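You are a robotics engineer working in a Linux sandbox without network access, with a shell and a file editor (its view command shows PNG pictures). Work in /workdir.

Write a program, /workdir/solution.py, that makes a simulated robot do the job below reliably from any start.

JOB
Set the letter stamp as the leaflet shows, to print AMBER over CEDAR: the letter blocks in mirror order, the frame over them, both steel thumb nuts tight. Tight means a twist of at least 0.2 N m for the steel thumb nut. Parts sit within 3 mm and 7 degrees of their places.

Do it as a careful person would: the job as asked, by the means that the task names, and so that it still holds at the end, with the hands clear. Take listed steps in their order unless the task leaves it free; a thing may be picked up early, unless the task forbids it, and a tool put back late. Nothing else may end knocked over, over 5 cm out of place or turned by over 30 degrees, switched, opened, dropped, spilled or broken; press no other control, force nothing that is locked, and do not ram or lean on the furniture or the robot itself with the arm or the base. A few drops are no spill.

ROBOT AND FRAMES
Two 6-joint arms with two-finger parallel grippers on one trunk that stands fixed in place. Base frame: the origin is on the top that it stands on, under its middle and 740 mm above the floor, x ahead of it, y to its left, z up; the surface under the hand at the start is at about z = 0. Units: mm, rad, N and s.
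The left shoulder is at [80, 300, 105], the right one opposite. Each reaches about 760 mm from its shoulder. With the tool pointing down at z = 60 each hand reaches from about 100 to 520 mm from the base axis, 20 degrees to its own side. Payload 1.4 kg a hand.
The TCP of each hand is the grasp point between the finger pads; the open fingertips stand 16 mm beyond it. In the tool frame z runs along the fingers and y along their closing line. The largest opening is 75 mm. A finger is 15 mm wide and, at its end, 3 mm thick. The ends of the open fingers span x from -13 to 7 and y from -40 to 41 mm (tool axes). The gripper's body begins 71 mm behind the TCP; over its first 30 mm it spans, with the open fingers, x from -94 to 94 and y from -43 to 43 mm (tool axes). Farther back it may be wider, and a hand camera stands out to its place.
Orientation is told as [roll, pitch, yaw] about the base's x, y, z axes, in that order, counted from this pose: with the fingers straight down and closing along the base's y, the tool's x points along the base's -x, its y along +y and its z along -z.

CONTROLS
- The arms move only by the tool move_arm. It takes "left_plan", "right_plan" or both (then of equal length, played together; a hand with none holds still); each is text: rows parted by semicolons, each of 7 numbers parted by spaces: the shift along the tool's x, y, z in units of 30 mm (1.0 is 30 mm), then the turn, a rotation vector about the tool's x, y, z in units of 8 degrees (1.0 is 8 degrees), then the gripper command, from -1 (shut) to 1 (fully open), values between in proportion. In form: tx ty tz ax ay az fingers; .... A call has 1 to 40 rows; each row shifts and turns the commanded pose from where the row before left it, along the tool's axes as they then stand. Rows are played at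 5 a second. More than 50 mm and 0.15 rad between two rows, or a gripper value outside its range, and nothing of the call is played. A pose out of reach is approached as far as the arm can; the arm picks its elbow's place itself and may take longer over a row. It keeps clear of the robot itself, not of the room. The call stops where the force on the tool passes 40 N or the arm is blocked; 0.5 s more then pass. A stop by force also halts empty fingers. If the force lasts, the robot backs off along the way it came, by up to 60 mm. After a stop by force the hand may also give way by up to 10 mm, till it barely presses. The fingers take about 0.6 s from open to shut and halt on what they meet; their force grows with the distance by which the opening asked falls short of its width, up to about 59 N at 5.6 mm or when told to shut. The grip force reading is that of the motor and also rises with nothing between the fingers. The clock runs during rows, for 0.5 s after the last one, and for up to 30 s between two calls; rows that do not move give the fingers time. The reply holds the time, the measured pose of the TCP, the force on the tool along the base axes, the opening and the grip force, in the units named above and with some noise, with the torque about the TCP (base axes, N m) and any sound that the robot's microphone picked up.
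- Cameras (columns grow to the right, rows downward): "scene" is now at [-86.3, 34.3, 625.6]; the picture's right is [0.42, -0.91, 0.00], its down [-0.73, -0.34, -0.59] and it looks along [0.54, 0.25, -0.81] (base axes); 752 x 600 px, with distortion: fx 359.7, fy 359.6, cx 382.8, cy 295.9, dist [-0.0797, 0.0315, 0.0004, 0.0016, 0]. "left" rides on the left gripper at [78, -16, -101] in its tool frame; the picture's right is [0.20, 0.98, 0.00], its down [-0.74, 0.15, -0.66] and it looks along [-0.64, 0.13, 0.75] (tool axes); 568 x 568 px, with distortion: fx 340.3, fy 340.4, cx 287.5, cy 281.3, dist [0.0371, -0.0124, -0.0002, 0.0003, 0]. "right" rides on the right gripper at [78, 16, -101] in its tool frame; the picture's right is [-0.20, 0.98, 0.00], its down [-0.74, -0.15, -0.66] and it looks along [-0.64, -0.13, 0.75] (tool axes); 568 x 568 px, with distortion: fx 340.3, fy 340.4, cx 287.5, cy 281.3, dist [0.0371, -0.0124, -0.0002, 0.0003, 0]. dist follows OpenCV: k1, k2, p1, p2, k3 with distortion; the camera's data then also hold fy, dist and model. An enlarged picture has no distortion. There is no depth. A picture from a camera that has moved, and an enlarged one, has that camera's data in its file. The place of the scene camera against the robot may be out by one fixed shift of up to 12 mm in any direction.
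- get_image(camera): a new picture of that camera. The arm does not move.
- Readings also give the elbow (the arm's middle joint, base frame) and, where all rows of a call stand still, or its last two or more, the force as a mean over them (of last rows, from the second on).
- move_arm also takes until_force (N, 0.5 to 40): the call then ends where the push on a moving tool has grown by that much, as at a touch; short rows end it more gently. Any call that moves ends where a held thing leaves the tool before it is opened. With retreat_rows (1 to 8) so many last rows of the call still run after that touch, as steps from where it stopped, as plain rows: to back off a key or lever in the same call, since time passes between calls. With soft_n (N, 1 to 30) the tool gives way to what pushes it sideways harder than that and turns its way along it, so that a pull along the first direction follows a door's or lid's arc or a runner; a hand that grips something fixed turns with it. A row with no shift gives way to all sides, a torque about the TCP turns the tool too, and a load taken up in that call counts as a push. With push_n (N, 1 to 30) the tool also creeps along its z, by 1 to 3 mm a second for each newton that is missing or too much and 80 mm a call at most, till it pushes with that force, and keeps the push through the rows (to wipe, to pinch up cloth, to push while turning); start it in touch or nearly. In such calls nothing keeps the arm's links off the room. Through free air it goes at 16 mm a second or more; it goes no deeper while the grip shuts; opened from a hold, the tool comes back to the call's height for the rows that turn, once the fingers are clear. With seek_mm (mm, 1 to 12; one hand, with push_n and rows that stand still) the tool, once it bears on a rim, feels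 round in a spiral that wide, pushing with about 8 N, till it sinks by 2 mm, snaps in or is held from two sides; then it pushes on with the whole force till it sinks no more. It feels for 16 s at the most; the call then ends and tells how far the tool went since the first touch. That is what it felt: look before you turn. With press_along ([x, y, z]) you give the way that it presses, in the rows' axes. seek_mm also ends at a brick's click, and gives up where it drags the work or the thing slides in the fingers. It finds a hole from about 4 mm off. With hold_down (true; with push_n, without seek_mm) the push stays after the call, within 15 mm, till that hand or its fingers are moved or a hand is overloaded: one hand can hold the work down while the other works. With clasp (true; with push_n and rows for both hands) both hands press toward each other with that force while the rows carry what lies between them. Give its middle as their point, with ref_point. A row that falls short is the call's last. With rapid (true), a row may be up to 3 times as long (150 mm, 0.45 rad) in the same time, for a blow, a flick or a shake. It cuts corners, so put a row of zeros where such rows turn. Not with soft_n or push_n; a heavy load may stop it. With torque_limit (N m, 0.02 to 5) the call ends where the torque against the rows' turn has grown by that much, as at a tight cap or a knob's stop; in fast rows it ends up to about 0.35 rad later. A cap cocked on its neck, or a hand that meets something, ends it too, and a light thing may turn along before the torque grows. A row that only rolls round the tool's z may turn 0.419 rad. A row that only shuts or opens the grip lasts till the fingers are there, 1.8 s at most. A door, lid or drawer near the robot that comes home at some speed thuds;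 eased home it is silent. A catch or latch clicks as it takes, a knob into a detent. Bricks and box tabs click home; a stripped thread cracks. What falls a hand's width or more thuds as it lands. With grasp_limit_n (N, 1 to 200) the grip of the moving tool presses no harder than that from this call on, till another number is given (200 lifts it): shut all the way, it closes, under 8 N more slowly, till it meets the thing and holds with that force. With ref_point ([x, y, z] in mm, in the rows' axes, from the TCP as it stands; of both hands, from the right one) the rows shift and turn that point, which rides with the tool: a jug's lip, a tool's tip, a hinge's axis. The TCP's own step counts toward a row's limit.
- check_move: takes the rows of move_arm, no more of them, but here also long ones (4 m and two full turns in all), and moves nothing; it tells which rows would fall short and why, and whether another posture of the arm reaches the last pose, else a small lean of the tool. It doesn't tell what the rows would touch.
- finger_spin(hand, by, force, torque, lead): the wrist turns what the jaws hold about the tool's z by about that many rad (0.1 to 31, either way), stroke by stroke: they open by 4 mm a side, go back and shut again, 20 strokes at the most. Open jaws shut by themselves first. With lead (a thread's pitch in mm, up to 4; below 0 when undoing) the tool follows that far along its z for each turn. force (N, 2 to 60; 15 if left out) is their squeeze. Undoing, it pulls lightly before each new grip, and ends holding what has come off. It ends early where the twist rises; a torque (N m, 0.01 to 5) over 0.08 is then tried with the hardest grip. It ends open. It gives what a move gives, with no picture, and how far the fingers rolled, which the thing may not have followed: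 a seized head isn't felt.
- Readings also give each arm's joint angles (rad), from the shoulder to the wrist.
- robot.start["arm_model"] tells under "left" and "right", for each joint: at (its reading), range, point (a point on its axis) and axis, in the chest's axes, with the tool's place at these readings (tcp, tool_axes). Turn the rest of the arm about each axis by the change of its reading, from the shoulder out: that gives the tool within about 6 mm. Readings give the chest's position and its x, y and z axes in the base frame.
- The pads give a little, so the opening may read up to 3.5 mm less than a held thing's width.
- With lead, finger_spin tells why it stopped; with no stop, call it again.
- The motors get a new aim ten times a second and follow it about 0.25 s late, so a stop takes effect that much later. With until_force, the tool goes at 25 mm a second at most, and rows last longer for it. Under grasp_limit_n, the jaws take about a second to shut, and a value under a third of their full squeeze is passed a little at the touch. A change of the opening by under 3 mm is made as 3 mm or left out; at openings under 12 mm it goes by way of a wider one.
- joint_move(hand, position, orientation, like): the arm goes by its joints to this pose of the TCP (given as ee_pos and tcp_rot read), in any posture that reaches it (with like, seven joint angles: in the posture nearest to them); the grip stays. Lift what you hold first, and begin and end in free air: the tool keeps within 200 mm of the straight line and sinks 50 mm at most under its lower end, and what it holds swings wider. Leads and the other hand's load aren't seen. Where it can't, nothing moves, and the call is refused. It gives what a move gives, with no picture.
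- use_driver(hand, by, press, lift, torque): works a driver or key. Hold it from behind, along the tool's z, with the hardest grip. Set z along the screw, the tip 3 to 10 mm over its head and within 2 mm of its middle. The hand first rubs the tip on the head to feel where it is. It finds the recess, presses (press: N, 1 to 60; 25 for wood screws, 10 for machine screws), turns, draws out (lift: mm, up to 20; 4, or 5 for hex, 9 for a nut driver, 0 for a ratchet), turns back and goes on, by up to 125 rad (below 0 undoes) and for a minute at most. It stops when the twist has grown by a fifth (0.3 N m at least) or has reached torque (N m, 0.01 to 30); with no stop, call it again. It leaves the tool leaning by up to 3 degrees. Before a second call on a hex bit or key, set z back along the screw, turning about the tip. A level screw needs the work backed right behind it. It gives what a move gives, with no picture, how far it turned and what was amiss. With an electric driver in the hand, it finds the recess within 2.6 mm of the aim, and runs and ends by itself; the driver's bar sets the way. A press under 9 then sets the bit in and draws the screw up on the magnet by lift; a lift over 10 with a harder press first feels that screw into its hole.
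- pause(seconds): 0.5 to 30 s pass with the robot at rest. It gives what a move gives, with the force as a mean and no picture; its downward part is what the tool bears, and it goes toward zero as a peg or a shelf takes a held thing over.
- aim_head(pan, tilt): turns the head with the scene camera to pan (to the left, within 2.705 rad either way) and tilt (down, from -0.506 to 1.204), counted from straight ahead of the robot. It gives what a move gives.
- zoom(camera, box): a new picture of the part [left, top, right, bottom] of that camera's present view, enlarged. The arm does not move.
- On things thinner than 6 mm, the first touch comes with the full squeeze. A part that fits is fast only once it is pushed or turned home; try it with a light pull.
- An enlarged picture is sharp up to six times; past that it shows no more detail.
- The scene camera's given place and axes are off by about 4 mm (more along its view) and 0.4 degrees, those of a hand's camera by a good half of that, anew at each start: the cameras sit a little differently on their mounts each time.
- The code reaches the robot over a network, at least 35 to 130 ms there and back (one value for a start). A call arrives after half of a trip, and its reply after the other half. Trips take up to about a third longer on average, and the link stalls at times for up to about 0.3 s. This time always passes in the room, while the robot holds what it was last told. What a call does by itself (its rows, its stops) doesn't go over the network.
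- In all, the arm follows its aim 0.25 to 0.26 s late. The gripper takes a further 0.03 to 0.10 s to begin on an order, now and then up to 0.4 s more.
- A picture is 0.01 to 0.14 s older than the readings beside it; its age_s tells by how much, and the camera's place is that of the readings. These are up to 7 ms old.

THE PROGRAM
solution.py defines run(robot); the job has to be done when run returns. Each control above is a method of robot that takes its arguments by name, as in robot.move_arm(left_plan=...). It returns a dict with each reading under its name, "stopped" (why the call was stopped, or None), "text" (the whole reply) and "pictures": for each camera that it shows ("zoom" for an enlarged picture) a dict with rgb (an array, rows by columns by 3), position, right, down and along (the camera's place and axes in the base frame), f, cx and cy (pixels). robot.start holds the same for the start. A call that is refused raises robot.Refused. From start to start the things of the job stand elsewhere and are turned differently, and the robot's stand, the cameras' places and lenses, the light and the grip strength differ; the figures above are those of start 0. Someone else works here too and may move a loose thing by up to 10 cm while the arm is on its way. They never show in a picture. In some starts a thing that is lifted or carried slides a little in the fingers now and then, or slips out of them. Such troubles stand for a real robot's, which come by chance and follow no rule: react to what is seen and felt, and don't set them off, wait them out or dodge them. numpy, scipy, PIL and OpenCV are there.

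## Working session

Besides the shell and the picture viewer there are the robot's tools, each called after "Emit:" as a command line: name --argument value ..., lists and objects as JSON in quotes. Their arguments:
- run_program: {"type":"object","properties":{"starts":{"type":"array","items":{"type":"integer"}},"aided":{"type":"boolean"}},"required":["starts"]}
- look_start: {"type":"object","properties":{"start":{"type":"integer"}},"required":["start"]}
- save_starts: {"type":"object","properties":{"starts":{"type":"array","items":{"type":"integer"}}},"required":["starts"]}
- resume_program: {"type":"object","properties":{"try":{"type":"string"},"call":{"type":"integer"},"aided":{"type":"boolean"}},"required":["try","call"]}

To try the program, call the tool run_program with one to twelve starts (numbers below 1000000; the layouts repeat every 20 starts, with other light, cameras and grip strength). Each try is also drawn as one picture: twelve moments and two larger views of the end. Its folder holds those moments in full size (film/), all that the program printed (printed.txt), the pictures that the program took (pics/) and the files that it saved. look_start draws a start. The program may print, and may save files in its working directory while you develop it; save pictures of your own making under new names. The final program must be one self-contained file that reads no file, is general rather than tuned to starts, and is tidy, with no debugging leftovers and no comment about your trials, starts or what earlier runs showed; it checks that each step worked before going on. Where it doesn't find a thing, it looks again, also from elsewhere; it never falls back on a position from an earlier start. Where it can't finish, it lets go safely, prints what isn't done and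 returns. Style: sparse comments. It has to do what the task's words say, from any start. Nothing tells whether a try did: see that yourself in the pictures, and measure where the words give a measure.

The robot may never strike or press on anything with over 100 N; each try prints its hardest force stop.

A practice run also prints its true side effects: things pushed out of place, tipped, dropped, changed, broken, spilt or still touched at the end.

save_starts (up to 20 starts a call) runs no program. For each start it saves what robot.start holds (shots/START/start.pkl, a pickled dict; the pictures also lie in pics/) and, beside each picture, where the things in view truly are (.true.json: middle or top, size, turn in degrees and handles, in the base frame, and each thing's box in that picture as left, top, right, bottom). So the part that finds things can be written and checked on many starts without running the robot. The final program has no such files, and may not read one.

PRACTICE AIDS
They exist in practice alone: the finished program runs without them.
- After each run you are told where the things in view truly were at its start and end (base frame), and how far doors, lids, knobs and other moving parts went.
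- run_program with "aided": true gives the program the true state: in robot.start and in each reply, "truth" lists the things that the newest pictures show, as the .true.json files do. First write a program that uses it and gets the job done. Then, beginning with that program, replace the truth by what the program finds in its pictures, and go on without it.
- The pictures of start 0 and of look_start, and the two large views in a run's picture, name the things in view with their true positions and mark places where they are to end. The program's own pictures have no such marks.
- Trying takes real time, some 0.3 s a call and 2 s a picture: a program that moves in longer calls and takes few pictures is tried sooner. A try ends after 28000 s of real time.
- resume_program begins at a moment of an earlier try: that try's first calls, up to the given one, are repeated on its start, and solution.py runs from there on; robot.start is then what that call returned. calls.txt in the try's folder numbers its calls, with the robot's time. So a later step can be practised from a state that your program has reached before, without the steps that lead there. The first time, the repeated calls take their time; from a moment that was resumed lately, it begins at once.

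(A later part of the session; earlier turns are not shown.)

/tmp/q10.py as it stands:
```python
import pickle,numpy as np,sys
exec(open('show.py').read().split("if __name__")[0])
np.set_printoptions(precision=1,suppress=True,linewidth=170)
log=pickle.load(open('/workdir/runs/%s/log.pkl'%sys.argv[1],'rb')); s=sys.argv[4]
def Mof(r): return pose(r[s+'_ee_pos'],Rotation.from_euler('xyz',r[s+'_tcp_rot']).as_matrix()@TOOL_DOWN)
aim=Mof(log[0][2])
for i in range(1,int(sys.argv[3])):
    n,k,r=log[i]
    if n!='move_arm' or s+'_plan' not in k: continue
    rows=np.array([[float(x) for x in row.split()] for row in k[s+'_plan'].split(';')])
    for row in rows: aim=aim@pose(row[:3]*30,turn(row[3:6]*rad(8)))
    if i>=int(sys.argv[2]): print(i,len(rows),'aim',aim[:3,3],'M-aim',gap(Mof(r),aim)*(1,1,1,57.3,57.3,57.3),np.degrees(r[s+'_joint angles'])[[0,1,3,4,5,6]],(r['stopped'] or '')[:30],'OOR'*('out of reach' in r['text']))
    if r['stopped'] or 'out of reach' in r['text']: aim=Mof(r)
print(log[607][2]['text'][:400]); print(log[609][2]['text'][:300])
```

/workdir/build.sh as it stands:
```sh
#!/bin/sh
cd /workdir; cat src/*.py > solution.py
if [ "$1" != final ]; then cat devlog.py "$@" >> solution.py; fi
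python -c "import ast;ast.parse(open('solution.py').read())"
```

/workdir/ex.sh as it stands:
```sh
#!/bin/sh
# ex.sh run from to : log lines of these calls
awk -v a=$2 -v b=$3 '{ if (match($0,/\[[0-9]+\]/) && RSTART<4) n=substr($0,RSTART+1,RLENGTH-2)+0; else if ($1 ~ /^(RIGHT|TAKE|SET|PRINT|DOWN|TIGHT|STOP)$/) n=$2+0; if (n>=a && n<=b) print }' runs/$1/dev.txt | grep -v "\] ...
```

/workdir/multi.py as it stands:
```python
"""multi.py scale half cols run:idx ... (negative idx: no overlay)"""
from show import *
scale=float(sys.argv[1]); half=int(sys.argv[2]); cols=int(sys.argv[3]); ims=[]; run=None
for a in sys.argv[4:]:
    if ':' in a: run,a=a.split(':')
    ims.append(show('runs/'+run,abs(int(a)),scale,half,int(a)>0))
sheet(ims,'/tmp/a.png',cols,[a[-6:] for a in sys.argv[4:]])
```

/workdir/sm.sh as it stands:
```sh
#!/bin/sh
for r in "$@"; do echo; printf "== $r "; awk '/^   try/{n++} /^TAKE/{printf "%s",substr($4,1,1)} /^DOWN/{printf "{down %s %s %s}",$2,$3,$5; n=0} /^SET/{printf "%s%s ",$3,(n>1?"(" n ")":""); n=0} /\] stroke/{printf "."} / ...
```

Emit:
run_program --starts '[61]' --aided true

```text
start 61: the program ran to its end; ended at 269 s after 108 calls; force stops 0; side effects: none; picture: runs/050_start61/film.png
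truly, at the start (base frame, mm): brass letter holder middle [199.0, -12.0, 21.0], turned 132.0 degrees; letter a middle [399.0, 49.0, 19.0], turned -87.0 degrees; letter a middle [401.0, 7.0, 19.0], turned -87.0 degrees; letter b middle [403.0, -35.0, 19.0], turned -87.0 degrees; letter c middle [406.0, -77.0, 19.0], turned -87.0 degrees; letter d middle [408.0, -118.0, 19.0], turned -87.0 degrees; letter e middle [410.0, -160.0, 19.0], turned -87.0 degrees; letter e middle [412.0, -202.0, 19.0], turned -87.0 degrees; letter m middle [359.0, -37.0, 19.0], turned -87.0 degrees; letter r middle [364.0, -121.0, 19.0], turned -87.0 degrees; letter r middle [366.0, -163.0, 19.0], turned -87.0 degrees; locking frame middle [460.0, -14.0, 21.0], turned -87.0 degrees; steel thumb nut middle [466.0, -132.0, 14.0], turned 93.0 degrees; steel thumb nut middle [469.0, -189.0, 14.0], turned 93.0 degrees; mould pipe middle [433.0, -325.0, 50.0], turned -90.0 degrees; long divider middle [398.0, 290.0, 29.0], turned -90.0 degrees
truly, at the end (base frame, mm): brass letter holder middle [199.0, -12.0, 21.0], turned 132.0 degrees; letter e middle [197.0, -35.0, 25.0], turned 130.0 degrees; letter m middle [359.0, -37.0, 19.0], turned -87.0 degrees; letter r middle [207.0, -47.0, 25.0], turned 132.0 degrees; locking frame middle [460.0, -14.0, 21.0], turned -87.0 degrees; cross divider middle [262.0, 290.0, 29.0], turned -90.0 degrees; cross divider middle [228.0, 290.0, 29.0], turned -90.0 degrees; cross divider middle [296.0, 290.0, 29.0], turned -90.0 degrees; cross divider middle [330.0, 290.0, 29.0], turned -90.0 degrees; letter l middle [357.0, 5.0, 19.0], turned -87.0 degrees; letter p middle [362.0, -79.0, 19.0], turned -87.0 degrees; divider rack middle [313.0, 290.0,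 10.0], turned -90.0 degrees; long divider middle [364.0, 290.0, 29.0], turned -90.0 degrees; long divider middle [398.0, 290.0, 29.0], turned -90.0 degrees; letter tray middle [418.0, -76.0, 9.0], turned -87.0 degrees; end wall middle [453.0, 290.0, 23.0], turned -90.0 degrees
WRONG LOCK right
Looking again: the tray is not where it was
Looking again: the tray is not where it was
Looking again: the letter R is not where it was
calls 109 pics 51
enough
```

```bash
cd /workdir && ./build.sh && rm -rf src_v10 && cp -r src src_v10
```

```text
(no output)
```

Emit:
run_program --starts '[62,63,64,65,66,67,68,69,70,71,74,76]'

```text
start 62: the program ran to its end; ended at 1771 s after 839 calls; force stops 0; side effects: none; picture: runs/051_start62/film.png
truly, at the start (base frame, mm): brass letter holder middle [262.0, 91.0, 21.0], turned 94.0 degrees; letter a middle [406.0, 76.0, 19.0], turned -90.0 degrees; letter a middle [406.0, 34.0, 19.0], turned -90.0 degrees; letter b middle [406.0, -8.0, 19.0], turned -90.0 degrees; letter c middle [406.0, -50.0, 19.0], turned -90.0 degrees; letter d middle [406.0, -92.0, 19.0], turned -90.0 degrees; letter e middle [406.0, -134.0, 19.0], turned -90.0 degrees; letter e middle [406.0, -176.0, 19.0], turned -90.0 degrees; letter m middle [362.0, -8.0, 19.0], turned -90.0 degrees; letter r middle [362.0, -92.0, 19.0], turned -90.0 degrees; letter r middle [362.0, -134.0, 19.0], turned -90.0 degrees; locking frame middle [464.0, 10.0, 21.0], turned -90.0 degrees; steel thumb nut middle [464.0, -108.0, 14.0], turned 90.0 degrees; steel thumb nut middle [464.0, -166.0, 14.0], turned 90.0 degrees; mould pipe middle [433.0, -325.0, 50.0], turned -90.0 degrees; mould pipe middle [343.0, -325.0, 50.0], turned -90.0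 degrees
truly, at the end (base frame, mm): brass letter holder middle [261.0, 91.0, 21.0], turned 94.0 degrees; letter a middle [280.0, 77.0, 25.0], turned 94.0 degrees; letter a middle [242.0, 121.0, 25.0], turned 94.0 degrees; letter b middle [244.0, 89.0, 25.0], turned 94.0 degrees; letter c middle [276.0, 123.0, 25.0], turned 94.0 degrees; letter d middle [279.0, 92.0, 25.0], turned 94.0 degrees; letter e middle [245.0, 74.0, 25.0], turned 94.0 degrees; letter e middle [277.0, 108.0, 25.0], turned 95.0 degrees; letter m middle [244.0, 105.0, 25.0], turned 94.0 degrees; letter r middle [281.0, 61.0, 25.0], turned 95.0 degrees; letter r middle [247.0, 59.0, 25.0], turned 94.0 degrees; locking frame middle [262.0, 91.0, 24.0], turned -86.0 degrees; steel thumb nut middle [257.0, 155.0, 35.0], turned 73.0 degrees; steel thumb nut middle [266.0, 27.0, 35.0], turned 76.0 degrees; mould pipe middle [253.0, -325.0, 50.0], turned -90.0 degrees; mould pipe middle [343.0, -325.0, 50.0], turned -90.0 degrees
Looking again: something is in the way of the frame
Looking again: the nut is not where it was
Done: the stamp is set and both nuts are tight.
calls 840 pics 317

start 63: the program ran to its end; ended at 1462 s after 671 calls; force stops 1, the hardest at 42 N; side effects: none; picture: runs/051_start63/film.png
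truly, at the start (base frame, mm): brass letter holder middle [164.0, 40.0, 21.0], turned 113.0 degrees; letter a middle [332.0, 184.0, 19.0], turned -74.0 degrees; letter a middle [343.0, 144.0, 19.0], turned -74.0 degrees; letter b middle [355.0, 104.0, 19.0], turned -74.0 degrees; letter c middle [367.0, 63.0, 19.0], turned -74.0 degrees; letter d middle [378.0, 23.0, 19.0], turned -74.0 degrees; letter e middle [390.0, -17.0, 19.0], turned -74.0 degrees; letter e middle [402.0, -58.0, 19.0], turned -74.0 degrees; letter m middle [313.0, 91.0, 19.0], turned -74.0 degrees; letter r middle [336.0, 11.0, 19.0], turned -74.0 degrees; letter r middle [348.0, -30.0, 19.0], turned -74.0 degrees; locking frame middle [406.0, 137.0, 21.0], turned -74.0 degrees; steel thumb nut middle [439.0, 24.0, 14.0], turned 106.0 degrees; steel thumb nut middle [455.0, -32.0, 14.0], turned 106.0 degrees; mould pipe middle [433.0, -225.0, 50.0], turned -90.0 degrees; mould pipe middle [343.0, -225.0, 50.0], turned -90.0 degrees
truly, at the end (base frame, mm): brass letter holder middle [164.0, 40.0, 21.0], turned 113.0 degrees; letter a middle [186.0, 33.0, 25.0], turned 112.0 degrees; letter a middle [137.0, 63.0, 25.0], turned 113.0 degrees; letter b middle [149.0, 33.0, 25.0], turned 113.0 degrees; letter c middle [168.0, 75.0, 25.0], turned 113.0 degrees; letter d middle [180.0, 47.0, 25.0], turned 112.0 degrees; letter e middle [155.0, 19.0, 25.0], turned 112.0 degrees; letter e middle [174.0, 61.0, 25.0], turned 113.0 degrees; letter m middle [143.0, 48.0, 25.0], turned 112.0 degrees; letter r middle [161.0, 5.0, 25.0], turned 113.0 degrees; letter r middle [192.0, 18.0, 25.0], turned 113.0 degrees; locking frame middle [165.0, 40.0, 24.0], turned -67.0 degrees; steel thumb nut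 middle [189.0, -19.0, 35.0], turned 81.0 degrees; steel thumb nut middle [140.0, 99.0, 35.0], turned 18.0 degrees; cross divider middle [262.0, 390.0, 29.0], turned -90.0 degrees; cross divider middle [228.0, 390.0, 29.0], turned -90.0 degrees
Looking again: the left hand stopped: stopped in row 13 (left hand): the force on the tool passed its limit at 42 N (the read
Done: the stamp is set and both nuts are tight.
calls 672 pics 255

start 64: the program ran to its end; ended at 1715 s after 795 calls; force stops 2, the hardest at 44 N; side effects: none; picture: runs/051_start64/film.png
truly, at the start (base frame, mm): brass letter holder middle [156.0, -15.0, 21.0], turned 126.0 degrees; letter a middle [358.0, 88.0, 19.0], turned -82.0 degrees; letter a middle [364.0, 46.0, 19.0], turned -82.0 degrees; letter b middle [370.0, 4.0, 19.0], turned -82.0 degrees; letter c middle [375.0, -37.0, 19.0], turned -82.0 degrees; letter d middle [381.0, -79.0, 19.0], turned -82.0 degrees; letter e middle [387.0, -120.0, 19.0], turned -82.0 degrees; letter e middle [392.0, -162.0, 19.0], turned -82.0 degrees; letter m middle [326.0, -1.0, 19.0], turned -82.0 degrees; letter r middle [337.0, -85.0, 19.0], turned -82.0 degrees; letter r middle [343.0, -126.0, 19.0], turned -82.0 degrees; locking frame middle [425.0, 30.0, 21.0], turned -82.0 degrees; steel thumb nut middle [441.0, -87.0, 14.0], turned 98.0 degrees; steel thumb nut middle [448.0, -144.0, 14.0], turned 98.0 degrees; mould pipe middle [433.0, -325.0, 50.0], turned -90.0 degrees; mould pipe middle [343.0, -325.0, 50.0], turned -90.0 degrees
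truly, at the end (base frame, mm): brass letter holder middle [155.0, -15.0, 21.0], turned 125.0 degrees; letter a middle [179.0, -18.0, 25.0], turned 125.0 degrees; letter a middle [124.0, 1.0, 25.0], turned 125.0 degrees; letter b middle [142.0, -25.0, 25.0], turned 126.0 degrees; letter c middle [151.0, 20.0, 25.0], turned 125.0 degrees; letter d middle [170.0, -5.0, 25.0], turned 125.0 degrees; letter e middle [151.0, -38.0, 25.0], turned 124.0 degrees; letter e middle [160.0, 7.0, 25.0], turned 126.0 degrees; letter m middle [132.0, -12.0, 25.0], turned 126.0 degrees; letter r middle [187.0, -31.0, 25.0], turned 126.0 degrees; letter r middle [160.0, -50.0, 25.0], turned 125.0 degrees; locking frame middle [155.0, -15.0, 24.0], turned -55.0 degrees; steel thumb nut middle [118.0, 37.0, 35.0], turned 82.0 degrees; steel thumb nut middle [192.0, -67.0, 35.0], turned 86.0 degrees; mould pipe middle [253.0, -325.0, 50.0], turned -90.0 degrees; mould pipe middle [343.0, -325.0, 50.0], turned -90.0 degrees
Looking again: the right hand stopped: stopped in row 13 (right hand): the force on the tool passed its limit at 42 N (the re
Looking again: the right hand stopped: stopped in row 12 (right hand): the force on the tool passed its limit at 44 N (the re
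Done: the stamp is set and both nuts are tight.
calls 796 pics 294

start 65: the program ran to its end; ended at 1912 s after 803 calls; force stops 0; side effects: none; picture: runs/051_start65/film.png
truly, at the start (base frame, mm): brass letter holder middle [156.0, -19.0, 21.0], turned 158.0 degrees; letter a middle [347.0, 151.0, 19.0], turned -84.0 degrees; letter a middle [352.0, 109.0, 19.0], turned -84.0 degrees; letter b middle [357.0, 67.0, 19.0], turned -84.0 degrees; letter c middle [361.0, 26.0, 19.0], turned -84.0 degrees; letter d middle [366.0, -16.0, 19.0], turned -84.0 degrees; letter e middle [370.0, -58.0, 19.0], turned -84.0 degrees; letter e middle [375.0, -100.0, 19.0], turned -84.0 degrees; letter m middle [313.0, 63.0, 19.0], turned -84.0 degrees; letter r middle [322.0, -21.0, 19.0], turned -84.0 degrees; letter r middle [327.0, -63.0, 19.0], turned -84.0 degrees; locking frame middle [412.0, 92.0, 21.0], turned -84.0 degrees; steel thumb nut middle [425.0, -26.0, 14.0], turned 96.0 degrees; steel thumb nut middle [431.0, -83.0, 14.0], turned 96.0 degrees; mould pipe middle [433.0, -225.0, 50.0], turned -90.0 degrees; mould pipe middle [343.0, -225.0, 50.0], turned -90.0 degrees
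truly, at the end (base frame, mm): brass letter holder middle [155.0, -19.0, 21.0], turned 158.0 degrees; letter a middle [176.0, -9.0, 25.0], turned 158.0 degrees; letter a middle [120.0, -23.0, 25.0], turned 159.0 degrees; letter b middle [149.0, -35.0, 25.0], turned 158.0 degrees; letter c middle [132.0, 9.0, 25.0], turned 158.0 degrees; letter d middle [162.0, -3.0, 25.0], turned 158.0 degrees; letter e middle [147.0, 3.0, 25.0], turned 159.0 degrees; letter e middle [164.0, -40.0, 25.0], turned 158.0 degrees; letter m middle [135.0, -29.0, 25.0], turned 158.0 degrees; letter r middle [178.0, -46.0, 25.0], turned 158.0 degrees; letter r middle [191.0, -15.0, 25.0], turned 158.0 degrees; locking frame middle [155.0, -19.0, 24.0], turned -21.0 degrees; steel thumb nut middle [215.0, -42.0, 35.0], turned 84.0 degrees; steel thumb nut middle [96.0, 5.0, 35.0], turned -56.0 degrees; cross divider middle [262.0, 390.0, 29.0], turned -90.0 degrees; cross divider middle [228.0, 390.0, 29.0], turned -90.0 degrees
Looking again: the right hand stopped: stopped in row 17 (right hand): the held thing left the tool; the commanded pose is no
Looking again: the fallen nut was not gripped
Looking again: the fallen nut was not gripped
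Done: the stamp is set and both nuts are tight.
calls 804 pics 275

start 66: the program ran to its end; ended at 1067 s after 525 calls; force stops 0; side effects: none; picture: runs/051_start66/film.png
truly, at the start (base frame, mm): brass letter holder middle [167.0, 106.0, 21.0], turned -126.0 degrees; letter a middle [348.0, 341.0, 19.0], turned -91.0 degrees; letter a middle [347.0, 299.0, 19.0], turned -91.0 degrees; letter b middle [346.0, 257.0, 19.0], turned -91.0 degrees; letter c middle [345.0, 215.0, 19.0], turned -91.0 degrees; letter d middle [344.0, 173.0, 19.0], turned -91.0 degrees; letter e middle [343.0, 131.0, 19.0], turned -91.0 degrees; letter e middle [342.0, 89.0, 19.0], turned -91.0 degrees; letter m middle [302.0, 258.0, 19.0], turned -91.0 degrees; letter r middle [300.0, 174.0, 19.0], turned -91.0 degrees; letter r middle [299.0, 132.0, 19.0], turned -91.0 degrees; locking frame middle [404.0, 274.0, 21.0], turned -91.0 degrees; steel thumb nut middle [401.0, 156.0, 14.0], turned 89.0 degrees; steel thumb nut middle [400.0, 98.0, 14.0], turned 89.0 degrees; letter l middle [303.0, 300.0, 19.0], turned -91.0 degrees; letter k middle [304.0, 342.0, 19.0], turned -91.0 degrees
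truly, at the end (base frame, mm): brass letter holder middle [165.0, 106.0, 21.0], turned -127.0 degrees; letter a middle [160.0, 129.0, 25.0], turned -127.0 degrees; letter a middle [160.0, 72.0, 25.0], turned -127.0 degrees; letter b middle [178.0, 96.0, 25.0], turned -127.0 degrees; letter c middle [132.0, 92.0, 25.0], turned -127.0 degrees; letter d middle [151.0, 117.0, 25.0], turned -127.0 degrees; letter e middle [142.0, 104.0, 25.0], turned -127.0 degrees; letter e middle [188.0, 109.0, 25.0], turned -127.0 degrees; letter m middle [168.0, 84.0, 25.0], turned -127.0 degrees; letter r middle [197.0, 121.0, 25.0], turned -127.0 degrees; letter r middle [170.0, 141.0, 25.0], turned -127.0 degrees; locking frame middle [165.0, 107.0, 24.0], turned -127.0 degrees; steel thumb nut middle [203.0, 158.0, 35.0], turned 64.0 degrees; steel thumb nut middle [126.0, 55.0, 35.0], turned -3.0 degrees; letter k middle [304.0, 342.0, 19.0], turned -91.0 degrees; letter l middle [303.0, 300.0, 19.0], turned -91.0 degrees
Done: the stamp is set and both nuts are tight.
calls 526 pics 191

start 67: the program ran to its end; ended at 1843 s after 939 calls; force stops 0; side effects: none; picture: runs/051_start67/film.png
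truly, at the start (base frame, mm): brass letter holder middle [200.0, 49.0, 21.0], turned 5.0 degrees; letter a middle [386.0, 133.0, 19.0], turned -86.0 degrees; letter a middle [389.0, 91.0, 19.0], turned -86.0 degrees; letter b middle [392.0, 49.0, 19.0], turned -86.0 degrees; letter c middle [395.0, 7.0, 19.0], turned -86.0 degrees; letter d middle [398.0, -34.0, 19.0], turned -86.0 degrees; letter e middle [400.0, -76.0, 19.0], turned -86.0 degrees; letter e middle [403.0, -118.0, 19.0], turned -86.0 degrees; letter m middle [348.0, 46.0, 19.0], turned -86.0 degrees; letter r middle [354.0, -38.0, 19.0], turned -86.0 degrees; letter r middle [357.0, -79.0, 19.0], turned -86.0 degrees; locking frame middle [448.0, 71.0, 21.0], turned -86.0 degrees; steel thumb nut middle [456.0, -46.0, 14.0], turned 94.0 degrees; steel thumb nut middle [461.0, -104.0, 14.0], turned 94.0 degrees; mould pipe middle [433.0, -225.0, 50.0], turned -90.0 degrees; mould pipe middle [343.0, -225.0, 50.0], turned -90.0 degrees
truly, at the end (base frame, mm): brass letter holder middle [200.0, 50.0, 21.0], turned 4.0 degrees; letter a middle [186.0, 31.0, 25.0], turned 4.0 degrees; letter a middle [230.0, 69.0, 25.0], turned 4.0 degrees; letter b middle [199.0, 66.0, 25.0], turned 4.0 degrees; letter c middle [233.0, 35.0, 25.0], turned 4.0 degrees; letter d middle [202.0, 32.0, 25.0], turned 4.0 degrees; letter e middle [184.0, 65.0, 25.0], turned 4.0 degrees; letter e middle [217.0, 34.0, 25.0], turned 4.0 degrees; letter m middle [215.0, 67.0, 25.0], turned 4.0 degrees; letter r middle [168.0, 64.0, 25.0], turned 4.0 degrees; letter r middle [171.0, 30.0, 25.0], turned 4.0 degrees; locking frame middle [200.0, 50.0, 24.0], turned -176.0 degrees; steel thumb nut middle [137.0, 45.0, 35.0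], turned 82.0 degrees; steel thumb nut middle [264.0, 54.0, 35.0], turned 110.0 degrees; cross divider middle [228.0, 390.0, 29.0], turned -90.0 degrees; cross divider middle [262.0, 390.0, 29.0], turned -90.0 degrees
Looking again: the letter E is not seen in the hand
Looking again: the nut does not get tight
Done: the stamp is set and both nuts are tight.
calls 940 pics 309

start 68: the program ran to its end; ended at 1579 s after 801 calls; force stops 0; side effects: none; picture: runs/051_start68/film.png
truly, at the start (base frame, mm): brass letter holder middle [207.0, 205.0, 21.0], turned 92.0 degrees; letter a middle [363.0, 269.0, 19.0], turned -93.0 degrees; letter a middle [360.0, 227.0, 19.0], turned -93.0 degrees; letter b middle [358.0, 186.0, 19.0], turned -93.0 degrees; letter c middle [356.0, 144.0, 19.0], turned -93.0 degrees; letter d middle [353.0, 102.0, 19.0], turned -93.0 degrees; letter e middle [351.0, 60.0, 19.0], turned -93.0 degrees; letter e middle [348.0, 18.0, 19.0], turned -93.0 degrees; letter m middle [314.0, 188.0, 19.0], turned -93.0 degrees; letter r middle [309.0, 104.0, 19.0], turned -93.0 degrees; letter r middle [307.0, 62.0, 19.0], turned -93.0 degrees; locking frame middle [417.0, 200.0, 21.0], turned -93.0 degrees; steel thumb nut middle [410.0, 82.0, 14.0], turned 87.0 degrees; steel thumb nut middle [407.0, 24.0, 14.0], turned 87.0 degrees; letter k middle [319.0, 272.0, 19.0], turned -93.0 degrees; letter l middle [317.0, 230.0, 19.0], turned -93.0 degrees
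truly, at the end (base frame, mm): brass letter holder middle [205.0, 206.0, 21.0], turned 94.0 degrees; letter a middle [223.0, 192.0, 25.0], turned 94.0 degrees; letter a middle [186.0, 235.0, 25.0], turned 94.0 degrees; letter b middle [188.0, 204.0, 25.0], turned 94.0 degrees; letter c middle [219.0, 238.0, 25.0], turned 95.0 degrees; letter d middle [222.0, 207.0, 25.0], turned 94.0 degrees; letter e middle [189.0, 189.0, 25.0], turned 95.0 degrees; letter e middle [220.0, 223.0, 25.0], turned 94.0 degrees; letter m middle [187.0, 220.0, 25.0], turned 95.0 degrees; letter r middle [190.0, 173.0, 25.0], turned 94.0 degrees; letter r middle [224.0, 175.0, 25.0], turned 95.0 degrees; locking frame middle [205.0, 205.0, 24.0], turned 94.0 degrees; steel thumb nut middle [210.0, 142.0, 35.0], turned 73.0 degrees; steel thumb nut middle [200.0, 270.0, 35.0], turned -140.0 degrees; letter k middle [319.0, 272.0, 19.0], turned -93.0 degrees; letter l middle [317.0, 230.0, 19.0], turned -93.0 degrees
Looking again: the left hand does not get to its place
Done: the stamp is set and both nuts are tight.
calls 802 pics 264

start 69: the program ran to its end; ended at 1211 s after 560 calls; force stops 0; side effects: none; picture: runs/051_start69/film.png
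truly, at the start (base frame, mm): brass letter holder middle [198.0, 38.0, 21.0], turned 95.0 degrees; letter a middle [350.0, 277.0, 19.0], turned -89.0 degrees; letter a middle [351.0, 235.0, 19.0], turned -89.0 degrees; letter b middle [351.0, 193.0, 19.0], turned -89.0 degrees; letter c middle [352.0, 151.0, 19.0], turned -89.0 degrees; letter d middle [352.0, 109.0, 19.0], turned -89.0 degrees; letter e middle [353.0, 67.0, 19.0], turned -89.0 degrees; letter e middle [354.0, 26.0, 19.0], turned -89.0 degrees; letter m middle [307.0, 193.0, 19.0], turned -89.0 degrees; letter r middle [308.0, 109.0, 19.0], turned -89.0 degrees; letter r middle [309.0, 67.0, 19.0], turned -89.0 degrees; locking frame middle [409.0, 212.0, 21.0], turned -89.0 degrees; steel thumb nut middle [411.0, 94.0, 14.0], turned 91.0 degrees; steel thumb nut middle [411.0, 36.0, 14.0], turned 91.0 degrees; end cup middle [373.0, -260.0, 11.0], turned -90.0 degrees; mould pipe middle [383.0, -175.0, 50.0], turned -90.0 degrees
truly, at the end (base frame, mm): brass letter holder middle [198.0, 38.0, 21.0], turned 95.0 degrees; letter a middle [217.0, 24.0, 25.0], turned 96.0 degrees; letter a middle [178.0, 68.0, 25.0], turned 96.0 degrees; letter b middle [182.0, 37.0, 25.0], turned 95.0 degrees; letter c middle [213.0, 71.0, 25.0], turned 95.0 degrees; letter d middle [215.0, 40.0, 25.0], turned 96.0 degrees; letter e middle [183.0, 21.0, 25.0], turned 95.0 degrees; letter e middle [214.0, 56.0, 25.0], turned 95.0 degrees; letter m middle [180.0, 52.0, 25.0], turned 95.0 degrees; letter r middle [184.0, 6.0, 25.0], turned 95.0 degrees; letter r middle [218.0, 9.0, 25.0], turned 95.0 degrees; locking frame middle [199.0, 39.0, 24.0], turned -85.0 degrees; steel thumb nut middle [204.0, -25.0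, 35.0], turned 79.0 degrees; steel thumb nut middle [192.0, 102.0, 35.0], turned 75.0 degrees; cross divider middle [246.0, 440.0, 29.0], turned -90.0 degrees; cross divider middle [280.0, 440.0, 29.0], turned -90.0 degrees
Done: the stamp is set and both nuts are tight.
calls 561 pics 199

start 70: the program ran to its end; ended at 1328 s after 632 calls; force stops 0; side effects: none; picture: runs/051_start70/film.png
truly, at the start (base frame, mm): brass letter holder middle [174.0, -24.0, 21.0], turned -35.0 degrees; letter a middle [400.0, 112.0, 19.0], turned -94.0 degrees; letter a middle [397.0, 70.0, 19.0], turned -94.0 degrees; letter b middle [394.0, 28.0, 19.0], turned -94.0 degrees; letter c middle [391.0, -14.0, 19.0], turned -94.0 degrees; letter d middle [388.0, -56.0, 19.0], turned -94.0 degrees; letter e middle [385.0, -98.0, 19.0], turned -94.0 degrees; letter e middle [383.0, -140.0, 19.0], turned -94.0 degrees; letter m middle [350.0, 31.0, 19.0], turned -94.0 degrees; letter r middle [344.0, -53.0, 19.0], turned -94.0 degrees; letter r middle [342.0, -95.0, 19.0], turned -94.0 degrees; locking frame middle [453.0, 42.0, 21.0], turned -94.0 degrees; steel thumb nut middle [445.0, -76.0, 14.0], turned 86.0 degrees; steel thumb nut middle [441.0, -134.0, 14.0], turned 86.0 degrees; mould pipe middle [433.0, -225.0, 50.0], turned -90.0 degrees; mould pipe middle [343.0, -225.0, 50.0], turned -90.0 degrees
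truly, at the end (base frame, mm): brass letter holder middle [173.0, -25.0, 21.0], turned -36.0 degrees; letter a middle [151.0, -29.0, 25.0], turned -36.0 degrees; letter a middle [209.0, -29.0, 25.0], turned -36.0 degrees; letter b middle [183.0, -11.0, 25.0], turned -35.0 degrees; letter c middle [189.0, -56.0, 25.0], turned -35.0 degrees; letter d middle [163.0, -38.0, 25.0], turned -36.0 degrees; letter e middle [170.0, -2.0, 25.0], turned -36.0 degrees; letter e middle [176.0, -48.0, 25.0], turned -35.0 degrees; letter m middle [196.0, -20.0, 25.0], turned -35.0 degrees; letter r middle [158.0, 8.0, 25.0], turned -36.0 degrees; letter r middle [138.0, -20.0, 25.0], turned -36.0 degrees; locking frame middle [174.0, -25.0, 24.0], turned -36.0 degrees; steel thumb nut middle [225.0, -62.0, 35.0], turned 64.0 degrees; steel thumb nut middle [121.0, 13.0, 35.0], turned 92.0 degrees; cross divider middle [262.0, 390.0, 29.0], turned -90.0 degrees; cross divider middle [228.0, 390.0, 29.0], turned -90.0 degrees
Done: the stamp is set and both nuts are tight.
calls 633 pics 223

start 71: the program ran to its end; ended at 1419 s after 652 calls; force stops 0; side effects: none; picture: runs/051_start71/film.png
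truly, at the start (base frame, mm): brass letter holder middle [246.0, 77.0, 21.0], turned -78.0 degrees; letter a middle [393.0, 52.0, 19.0], turned -88.0 degrees; letter a middle [395.0, 10.0, 19.0], turned -88.0 degrees; letter b middle [396.0, -32.0, 19.0], turned -88.0 degrees; letter c middle [397.0, -74.0, 19.0], turned -88.0 degrees; letter d middle [399.0, -116.0, 19.0], turned -88.0 degrees; letter e middle [400.0, -158.0, 19.0], turned -88.0 degrees; letter e middle [402.0, -200.0, 19.0], turned -88.0 degrees; letter m middle [352.0, -34.0, 19.0], turned -88.0 degrees; letter r middle [355.0, -118.0, 19.0], turned -88.0 degrees; letter r middle [356.0, -160.0, 19.0], turned -88.0 degrees; locking frame middle [454.0, -13.0, 21.0], turned -88.0 degrees; steel thumb nut middle [457.0, -131.0, 14.0], turned 92.0 degrees; steel thumb nut middle [459.0, -188.0, 14.0], turned 92.0 degrees; long divider middle [398.0, 290.0, 29.0], turned -90.0 degrees; mould pipe middle [433.0, -325.0, 50.0], turned -90.0 degrees
truly, at the end (base frame, mm): brass letter holder middle [246.0, 77.0, 21.0], turned -77.0 degrees; letter a middle [226.0, 89.0, 25.0], turned -77.0 degrees; letter a middle [270.0, 51.0, 25.0], turned -77.0 degrees; letter b middle [263.0, 81.0, 25.0], turned -77.0 degrees; letter c middle [237.0, 43.0, 25.0], turned -77.0 degrees; letter d middle [230.0, 74.0, 25.0], turned -77.0 degrees; letter e middle [260.0, 96.0, 25.0], turned -77.0 degrees; letter e middle [233.0, 58.0, 25.0], turned -78.0 degrees; letter m middle [266.0, 65.0, 25.0], turned -77.0 degrees; letter r middle [256.0, 111.0, 25.0], turned -77.0 degrees; letter r middle [223.0, 104.0, 25.0], turned -77.0 degrees; locking frame middle [247.0, 78.0, 24.0], turned -77.0 degrees; steel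 thumb nut middle [232.0, 140.0, 35.0], turned 55.0 degrees; steel thumb nut middle [260.0, 15.0, 35.0], turned 118.0 degrees; mould pipe middle [253.0, -325.0, 50.0], turned -90.0 degrees; mould pipe middle [343.0, -325.0, 50.0], turned -90.0 degrees
Looking again: the right hand stopped: stopped in row 5 (right hand): the held thing left the tool; the commanded pose is now
Looking again: the nut is not where it was
Done: the stamp is set and both nuts are tight.
calls 653 pics 245

start 74: the program ran to its end; ended at 1075 s after 496 calls; force stops 0; side effects: none; picture: runs/051_start74/film.png
truly, at the start (base frame, mm): brass letter holder middle [203.0, -4.0, 21.0], turned -36.0 degrees; letter a middle [387.0, 183.0, 19.0], turned -89.0 degrees; letter a middle [389.0, 141.0, 19.0], turned -89.0 degrees; letter b middle [390.0, 99.0, 19.0], turned -89.0 degrees; letter c middle [391.0, 57.0, 19.0], turned -89.0 degrees; letter d middle [392.0, 15.0, 19.0], turned -89.0 degrees; letter e middle [393.0, -27.0, 19.0], turned -89.0 degrees; letter e middle [394.0, -69.0, 19.0], turned -89.0 degrees; letter m middle [346.0, 98.0, 19.0], turned -89.0 degrees; letter r middle [348.0, 14.0, 19.0], turned -89.0 degrees; letter r middle [349.0, -28.0, 19.0], turned -89.0 degrees; locking frame middle [447.0, 118.0, 21.0], turned -89.0 degrees; steel thumb nut middle [450.0, 0.0, 14.0], turned 91.0 degrees; steel thumb nut middle [452.0, -58.0, 14.0], turned 91.0 degrees; mould pipe middle [433.0, -225.0, 50.0], turned -90.0 degrees; mould pipe middle [343.0, -225.0, 50.0], turned -90.0 degrees
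truly, at the end (base frame, mm): brass letter holder middle [203.0, -4.0, 21.0], turned -36.0 degrees; letter a middle [238.0, -8.0, 25.0], turned -36.0 degrees; letter a middle [181.0, -9.0, 25.0], turned -35.0 degrees; letter b middle [213.0, 10.0, 25.0], turned -36.0 degrees; letter c middle [219.0, -36.0, 25.0], turned -36.0 degrees; letter d middle [194.0, -18.0, 25.0], turned -36.0 degrees; letter e middle [201.0, 19.0, 25.0], turned -36.0 degrees; letter e middle [206.0, -26.0, 25.0], turned -36.0 degrees; letter m middle [226.0, 1.0, 25.0], turned -35.0 degrees; letter r middle [188.0, 28.0, 25.0], turned -36.0 degrees; letter r middle [168.0, 1.0, 25.0], turned -35.0 degrees; locking frame middle [204.0, -4.0, 24.0], turned -36.0 degrees; steel thumb nut middle [151.0, 34.0, 35.0], turned 68.0 degrees; steel thumb nut middle [255.0, -41.0, 35.0], turned 62.0 degrees; cross divider middle [262.0, 390.0, 29.0], turned -90.0 degrees; cross divider middle [228.0, 390.0, 29.0], turned -90.0 degrees
Done: the stamp is set and both nuts are tight.
calls 497 pics 183

start 76: the program ran to its end; ended at 1134 s after 543 calls; force stops 0; side effects: none; picture: runs/051_start76/film.png
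truly, at the start (base frame, mm): brass letter holder middle [255.0, 16.0, 21.0], turned -94.0 degrees; letter a middle [413.0, 141.0, 19.0], turned -91.0 degrees; letter a middle [413.0, 99.0, 19.0], turned -91.0 degrees; letter b middle [412.0, 57.0, 19.0], turned -91.0 degrees; letter c middle [411.0, 15.0, 19.0], turned -91.0 degrees; letter d middle [411.0, -27.0, 19.0], turned -91.0 degrees; letter e middle [410.0, -69.0, 19.0], turned -91.0 degrees; letter e middle [409.0, -111.0, 19.0], turned -91.0 degrees; letter m middle [368.0, 58.0, 19.0], turned -91.0 degrees; letter r middle [367.0, -26.0, 19.0], turned -91.0 degrees; letter r middle [366.0, -68.0, 19.0], turned -91.0 degrees; locking frame middle [470.0, 74.0, 21.0], turned -91.0 degrees; steel thumb nut middle [468.0, -44.0, 14.0], turned 89.0 degrees; steel thumb nut middle [467.0, -102.0, 14.0], turned 89.0 degrees; mould pipe middle [433.0, -225.0, 50.0], turned -90.0 degrees; mould pipe middle [343.0, -225.0, 50.0], turned -90.0 degrees
truly, at the end (base frame, mm): brass letter holder middle [255.0, 17.0, 21.0], turned -95.0 degrees; letter a middle [239.0, 33.0, 25.0], turned -95.0 degrees; letter a middle [269.0, -16.0, 25.0], turned -95.0 degrees; letter b middle [272.0, 15.0, 25.0], turned -95.0 degrees; letter c middle [235.0, -13.0, 25.0], turned -95.0 degrees; letter d middle [238.0, 18.0, 25.0], turned -95.0 degrees; letter e middle [273.0, 31.0, 25.0], turned -95.0 degrees; letter e middle [237.0, 3.0, 25.0], turned -95.0 degrees; letter m middle [271.0, -1.0, 25.0], turned -95.0 degrees; letter r middle [275.0, 46.0, 25.0], turned -95.0 degrees; letter r middle [241.0, 49.0, 25.0], turned -95.0 degrees; locking frame middle [255.0, 17.0, 24.0], turned -95.0 degrees; steel thumb nut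 middle [261.0, 80.0, 35.0], turned 64.0 degrees; steel thumb nut middle [250.0, -47.0, 35.0], turned 63.0 degrees; cross divider middle [262.0, 390.0, 29.0], turned -90.0 degrees; cross divider middle [228.0, 390.0, 29.0], turned -90.0 degrees
Done: the stamp is set and both nuts are tight.
calls 544 pics 205
```

```bash
cd /workdir; ./sm.sh 051_start62 051_start63 051_start64 051_start65 051_start67 051_start68 051_start71 | grep -v "torque grew\|Done" | cut -c1-200
```

```text
== 051_start62 rR rE r{down 68 B 0.0}rB r{down 103 M 0.0}rM l{down 147 A 0.0}lA r{down 189 C 0.0}rC rE r{down 258 D 0.0}rD r{down 302 A 0.0}rA r{down 341 R 0.0}rR r
   PRINT 419 Looking again: something is in the way of the frame
{down 430 frame 1.1}rframe frame r
   PRINT 477 Looking again: the nut is not where it was
rnut .............
.T rnut ........................
.T 

== 051_start63 rR rE l{down 66 B 0.0}lB l{down 102 M 0.0}lM l{down 140 A 0.0}lA l{down 175 C 0.0}lC rE rD l{down 272 A 0.0}lA rR l
     STOP 374 stopped in row 13 (left hand): the force on the tool passed its limit at 42 N (the readings are fro

   PRINT 374 Looking again: the left hand stopped: stopped in row 13 (left hand): the force on the tool passed it
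{down 384 frame 0.6}lframe frame lnut .............
.T lnut .............
.T 

== 051_start64 rR(4) rE r{down 91 B 0.0}rB r{down 131 M 0.0}rM(2) l{down 174 A 0.0}lA rC rE rD r{down 284 A 0.0}rA rR r
     STOP 384 stopped in row 13 (right hand): the force on the tool passed its limit at 42 N (the readings are fr

   PRINT 384 Looking again: the right hand stopped: stopped in row 13 (right hand): the force on the tool passed 
{down 394 frame 1.7}r
     STOP 423 stopped in row 12 (right hand): the force on the tool passed its limit at 44 N (the readings are fr

   PRINT 423 Looking again: the right hand stopped: stopped in row 12 (right hand): the force on the tool passed 
{down 433 frame 0.9}lframe frame rnut .............
.T rnut ..........................
.T 

== 051_start65 rR rE rB rM l{down 110 A 0.0}lA rR rA rD rE rC lframe frame lnut ..............
.T r
     STOP 413 stopped in row 17 (right hand): the held thing left the tool; the commanded pose is now the measure

   PRINT 413 Looking again: the right hand stopped: stopped in row 17 (right hand): the held thing left the tool;
<up 425 nut><up 430 nut>n{down 439 fallen slid}<up 465 nut><up 470 nut>n
   PRINT 478 Looking again: the fallen nut was not gripped
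<up 490 nut><up 495 nut>n
   PRINT 504 Looking again: the fallen nut was not gripped
<up 516 nut><up 521 nut>n{down 534 fallen slid}rnut ...............................
.T r{down 784 P 0.0}

== 051_start67 lA lM lB(2) lE lR lC(3) l
   PRINT 179 Looking again: the letter E is not seen in the hand
{down 190 E 0.0}rE lD lA lR lframe frame lnut .......................
.
.
.
.
.
.
.
.
.
.
.
.
.
.
.
.
.
.
.
.
.
.
.
   PRINT 757 Looking again: the nut does not get tight

.T rnut .............
.T 

== 051_start68 lR l{down 46 E 0.0}lE lB lM lA lC lE lD lA l{down 227 R 0.0}lR l
   PRINT 315 Looking again: the left hand does not get to its place
{down 325 frame 2.9}lframe frame lnut .............
.T lnut ..................................................
.T 

== 051_start71 rR rE rB rM(2) rA rR lA rD rE(2) rC rframe(2) frame r
     STOP 331 stopped in row 5 (right hand): the held thing left the tool; the commanded pose is now the measured

   PRINT 331 Looking again: the right hand stopped: stopped in row 5 (right hand): the held thing left the tool; 
frame r
   PRINT 357 Looking again: the nut is not where it was
lnut .................
.T rnut .............
.T 
```

```bash
cd /workdir && ./ex.sh 051_start63 356 376 125; ./py /tmp/q10.py 051_start63 364 376 left 2>&1 | grep aim; ./ex.sh 051_start64 370 385 125;  ./py /tmp/q10.py 051_start64 376 386 right 2>&1 | grep aim; ./ex.sh 051_start62 408 420 125
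```

```text
 [357] sight left holder [-2.22, -0.5 , 1.52, 0.32, -0.41, 0.08]), 0.7, 114) 0.4
 [357] in_hand frame [-0.11 0.08 0.61 -0.35 -0.36 0.03] 0.88 254
 [359] sight left holder [-0.37, 0.98, 2.58, -0.26, 1.13, 0.01]), 0.77, 102) 0.4
 [359] in_hand frame [-0.11 0.05 0.55 -0.41 -0.44 0.05] 0.9 253
 [359] settled [0.49 1.1 0.85 0.19 1.07 0.14]
 try 360 [1.4, -4.7, 29.7]
 [361] sight left holder [0.46, -2.01, -2.55, -0.35, 0.54, -0.01]), 0.76, 101) 0.4
 [361] in_hand frame [-0.09 0.04 0.46 -0.47 -0.07 0.08] 0.9 253
 [363] sight left holder [1.18, 0.82, -0.5 , 0.32, -0.55, -0.48]), 0.72, 87) 0.5
 [363] in_hand frame [-0.13 0.08 0.62 -0.55 -1.2 0.09] 0.9 248
 [365] sight left holder [-0.83, -3.45, -3.6 , -0.29, 0.03, 0.46]), 0.81, 118) 0.5
 [365] in_hand frame [-0.19 0.01 0.54 -0.62 -1.66 0.02] 0.88 249
 [367] sight left holder [3.62, -0.68, -2.76, 0.06, 0.16, -0.07]), 0.75, 76) 0.5
 [367] in_hand frame [-0.17 0.07 0.58 -0.71 -1.71 0.1 ] 0.9 248
 [369] sight left holder [-0.07, -0.3 , -1.82, -0.39, 0.17, 0.51]), 0.67, 102) 0.4
 [369] in_hand frame [-0.23 0.08 0.54 -0.73 -1.88 0.05] 0.9 248
 [371] sight left holder [0.37, 0.01, -2.19, -0.21, -0.22, 0.1 ]), 0.69, 100) 0.3
 [371] in_hand frame [-0.22 0.09 0.49 -0.76 -1.64 0.05] 0.9 248
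 [373] sight left holder [0.49, -0.26, -3.29, -0.07, -0.21, 0.13]), 0.67, 104) 0.6
 [373] in_hand frame [-0.19 0.1 0.33 -0.82 -1.19 0.09] 0.92 248
 STOP 374 stopped in row 13 (left hand): the force on the tool passed its limit at 42 N 
PRINT 374 Looking again: the left hand stopped: stopped in row 13 (left hand): the force on the tool passed its limit at 42 N
364 13 aim [147.   15.8  46.8] M-aim [ 1.3 -0.1  4.4  0.  -0.2  0.4] [ 70.3  17.2 101.7  61.2  87.4   6.9]  
366 13 aim [146.1  13.3  42.2] M-aim [ 1.   0.2  7.4 -0.2 -0.3  0.1] [ 70.7  17.7 101.5  60.9  87.5   7. ]  
368 13 aim [149.7  12.7  37.3] M-aim [-1.   1.6 11.3 -0.1  0.4  0.4] [ 69.9  18.2 101.2  61.3  86.7   7. ]  
370 13 aim [151.6  12.2  33.3] M-aim [-3.6  2.6 13.1  0.2  0.7  0.6] [ 70.1  18.3 101.6  60.9  87.    7.2]  
372 13 aim [153.6  11.9  30.8] M-aim [-5.1  3.6 14.3  0.3  1.4  0.9] [ 69.9  17.9 102.4  60.1  86.7   7. ]  
374 13 aim [155.3  11.1  26.9] M-aim [-7.3  2.8 23.8 -0.6  1.4  1.3] [ 70.2  16.4 102.7  59.7  87.1   7.5] stopped in row 13 (left hand): 
375 3 aim [148.   13.9  50.7] M-aim [ 0.1 -0.1  0.   0.   0.   0. ] [ 70.2  16.5 102.7  59.7  87.1   7.4]  
 [371] sight right holder [-2.02, 0.17, -2.06, 0.05, 0.03, -0. ]), 0.82, 74) 0.4
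 [371] in_hand frame [0.01 0.13 -0.87 0.08 -0.42 0.12] 0.98 297
 [373] sight right holder [2.23, 2.34, -1.24, 0.09, -0.04, -0.08]), 0.8, 79) 0.4
 [373] in_hand frame [0. 0.13 -0.87 0.08 -0.51 0.11] 0.98 298
 [375] sight right holder [-0.55, 3.14, -4.07, 0.55, -0.3 , 0.14]), 0.77, 93) 0.3
 [375] in_hand frame [-0.02 0.11 -0.82 0.08 -1.18 0.13] 0.97 285
 [377] sight right holder [-0.13, 2.43, -4.68, -0.53, 0.32, -0.19]), 0.82, 76) 0.4
 [377] in_hand frame [-0.05 0.11 -0.82 0.07 -1.4 0.13] 0.98 281
 [379] sight right holder [1.92, -0.15, -1.35, 0.15, -0.19, -0.17]), 0.77, 60) 0.3
 [379] in_hand frame [-0.1 0.11 -0.92 0.07 -1.69 0.18] 0.97 282
 [381] sight right holder [0.51, -0. , -1.83, -0.12, -0.21, -0.09]), 0.75, 59) 0.4
 [381] in_hand frame [-0.14 0.11 -1.09 0.06 -1.86 0.23] 0.97 281
 [383] sight right holder [0.52, 0.82, -1.63, -0.19, -0.09, 0.11]), 0.78, 58) 0.4
 [383] in_hand frame [-0.22 0.13 -1.47 0.03 -1.39 0.37] 0.96 281
 STOP 384 stopped in row 13 (right hand): the force on the tool passed its limit at 42 N 
PRINT 384 Looking again: the right hand stopped: stopped in row 13 (right hand): the force on the tool passed its limit at 42
376 13 aim [152.  -26.5  49.2] M-aim [ 2.3  1.2  5.1 -0.4 -0.6 -0.4] [ 71.4   8.  111.2  56.1  79.4 -48.5]  
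378 13 aim [152.4 -23.5  41.3] M-aim [ 1.  -2.2  9.  -1.1 -0.5 -1.3] [ 71.5   9.2 110.8  56.4  79.5 -47.3]  
380 13 aim [154.9 -21.   37.8] M-aim [-1.3 -4.7 11.  -1.8  0.1 -2. ] [ 71.4   9.8 110.5  56.7  79.4 -47.6]  
382 13 aim [157.7 -19.2  35.1] M-aim [-3.6 -6.4 12.8 -1.9  1.  -2.5] [ 71.2   9.6 110.9  56.2  79.1 -48.1]  
384 13 aim [160.4 -18.   33.2] M-aim [-6.  -5.7 19.3 -1.4  1.4 -3. ] [ 71.3   8.7 110.8  56.1  79.2 -48.2] stopped in row 13 (right hand) 
385 3 aim [154.4 -23.7  52.5] M-aim [ 0.1  0.1  0.  -0.  -0.   0.1] [ 71.3   8.7 110.8  56.1  79.2 -48.2]  
 [409] sight right holder [-2.74, -5.04, 5.82, -0.17, 0.56, -0.06]), 0.92, 86) 0.2
 [409] in_hand frame [-0.13 -0.08 0.43 -0.7 1.09 0.11] 0.98 310
 [411] sight right holder [1.46, 2.83, -0.64, 0.73, 0.1 , 0.01]), 0.81, 82) 0.4
 [411] in_hand frame [-0.11 -0.06 0.44 -0.68 1.08 0.11] 0.97 310
 [413] sight right holder [0.92, 4.48, -4.95, 0.57, -0.1 , 0.26]), 0.79, 89) 0.4
 [413] in_hand frame [-0.11 -0.03 0.37 -0.68 1.12 0.1 ] 0.97 310
 [415] sight right holder [1.56, 3.39, -3.51, -0.07, 1.75, -0.21]), 0.73, 95) 0.4
 [415] in_hand frame [-0.09 -0.06 0.31 -0.68 2.26 0.09] 0.97 307
 [417] sight right holder [0.23, 6.6 , -5.82, 0.74, 0.14, 0.74]), 0.67, 79) 0.3
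 [417] in_hand frame [0. -0.03 0.12 -0.61 3.6 0.12] 0.96 304
 [419] sight right holder [-1.27, 2.81, -2.72, -0.21, -0.93, 0.05]), 0.71, 76) 0.4
 [419] in_hand frame [-0.07 -0.1 -0.17 -0.56 5.17 0.07] 0.96 297
 [419] settled [-1.95 -0.07 -7.39 0.09 -0.87 0.29]
PRINT 419 Looking again: something is in the way of the frame
```

```bash
cd /workdir && ./py multi.py 1.0 230 3 051_start63:357 363 373 051_start64:371 375 383 051_start62:409 413 419 2>&1 | tail -3
```

```text
(no output)
```

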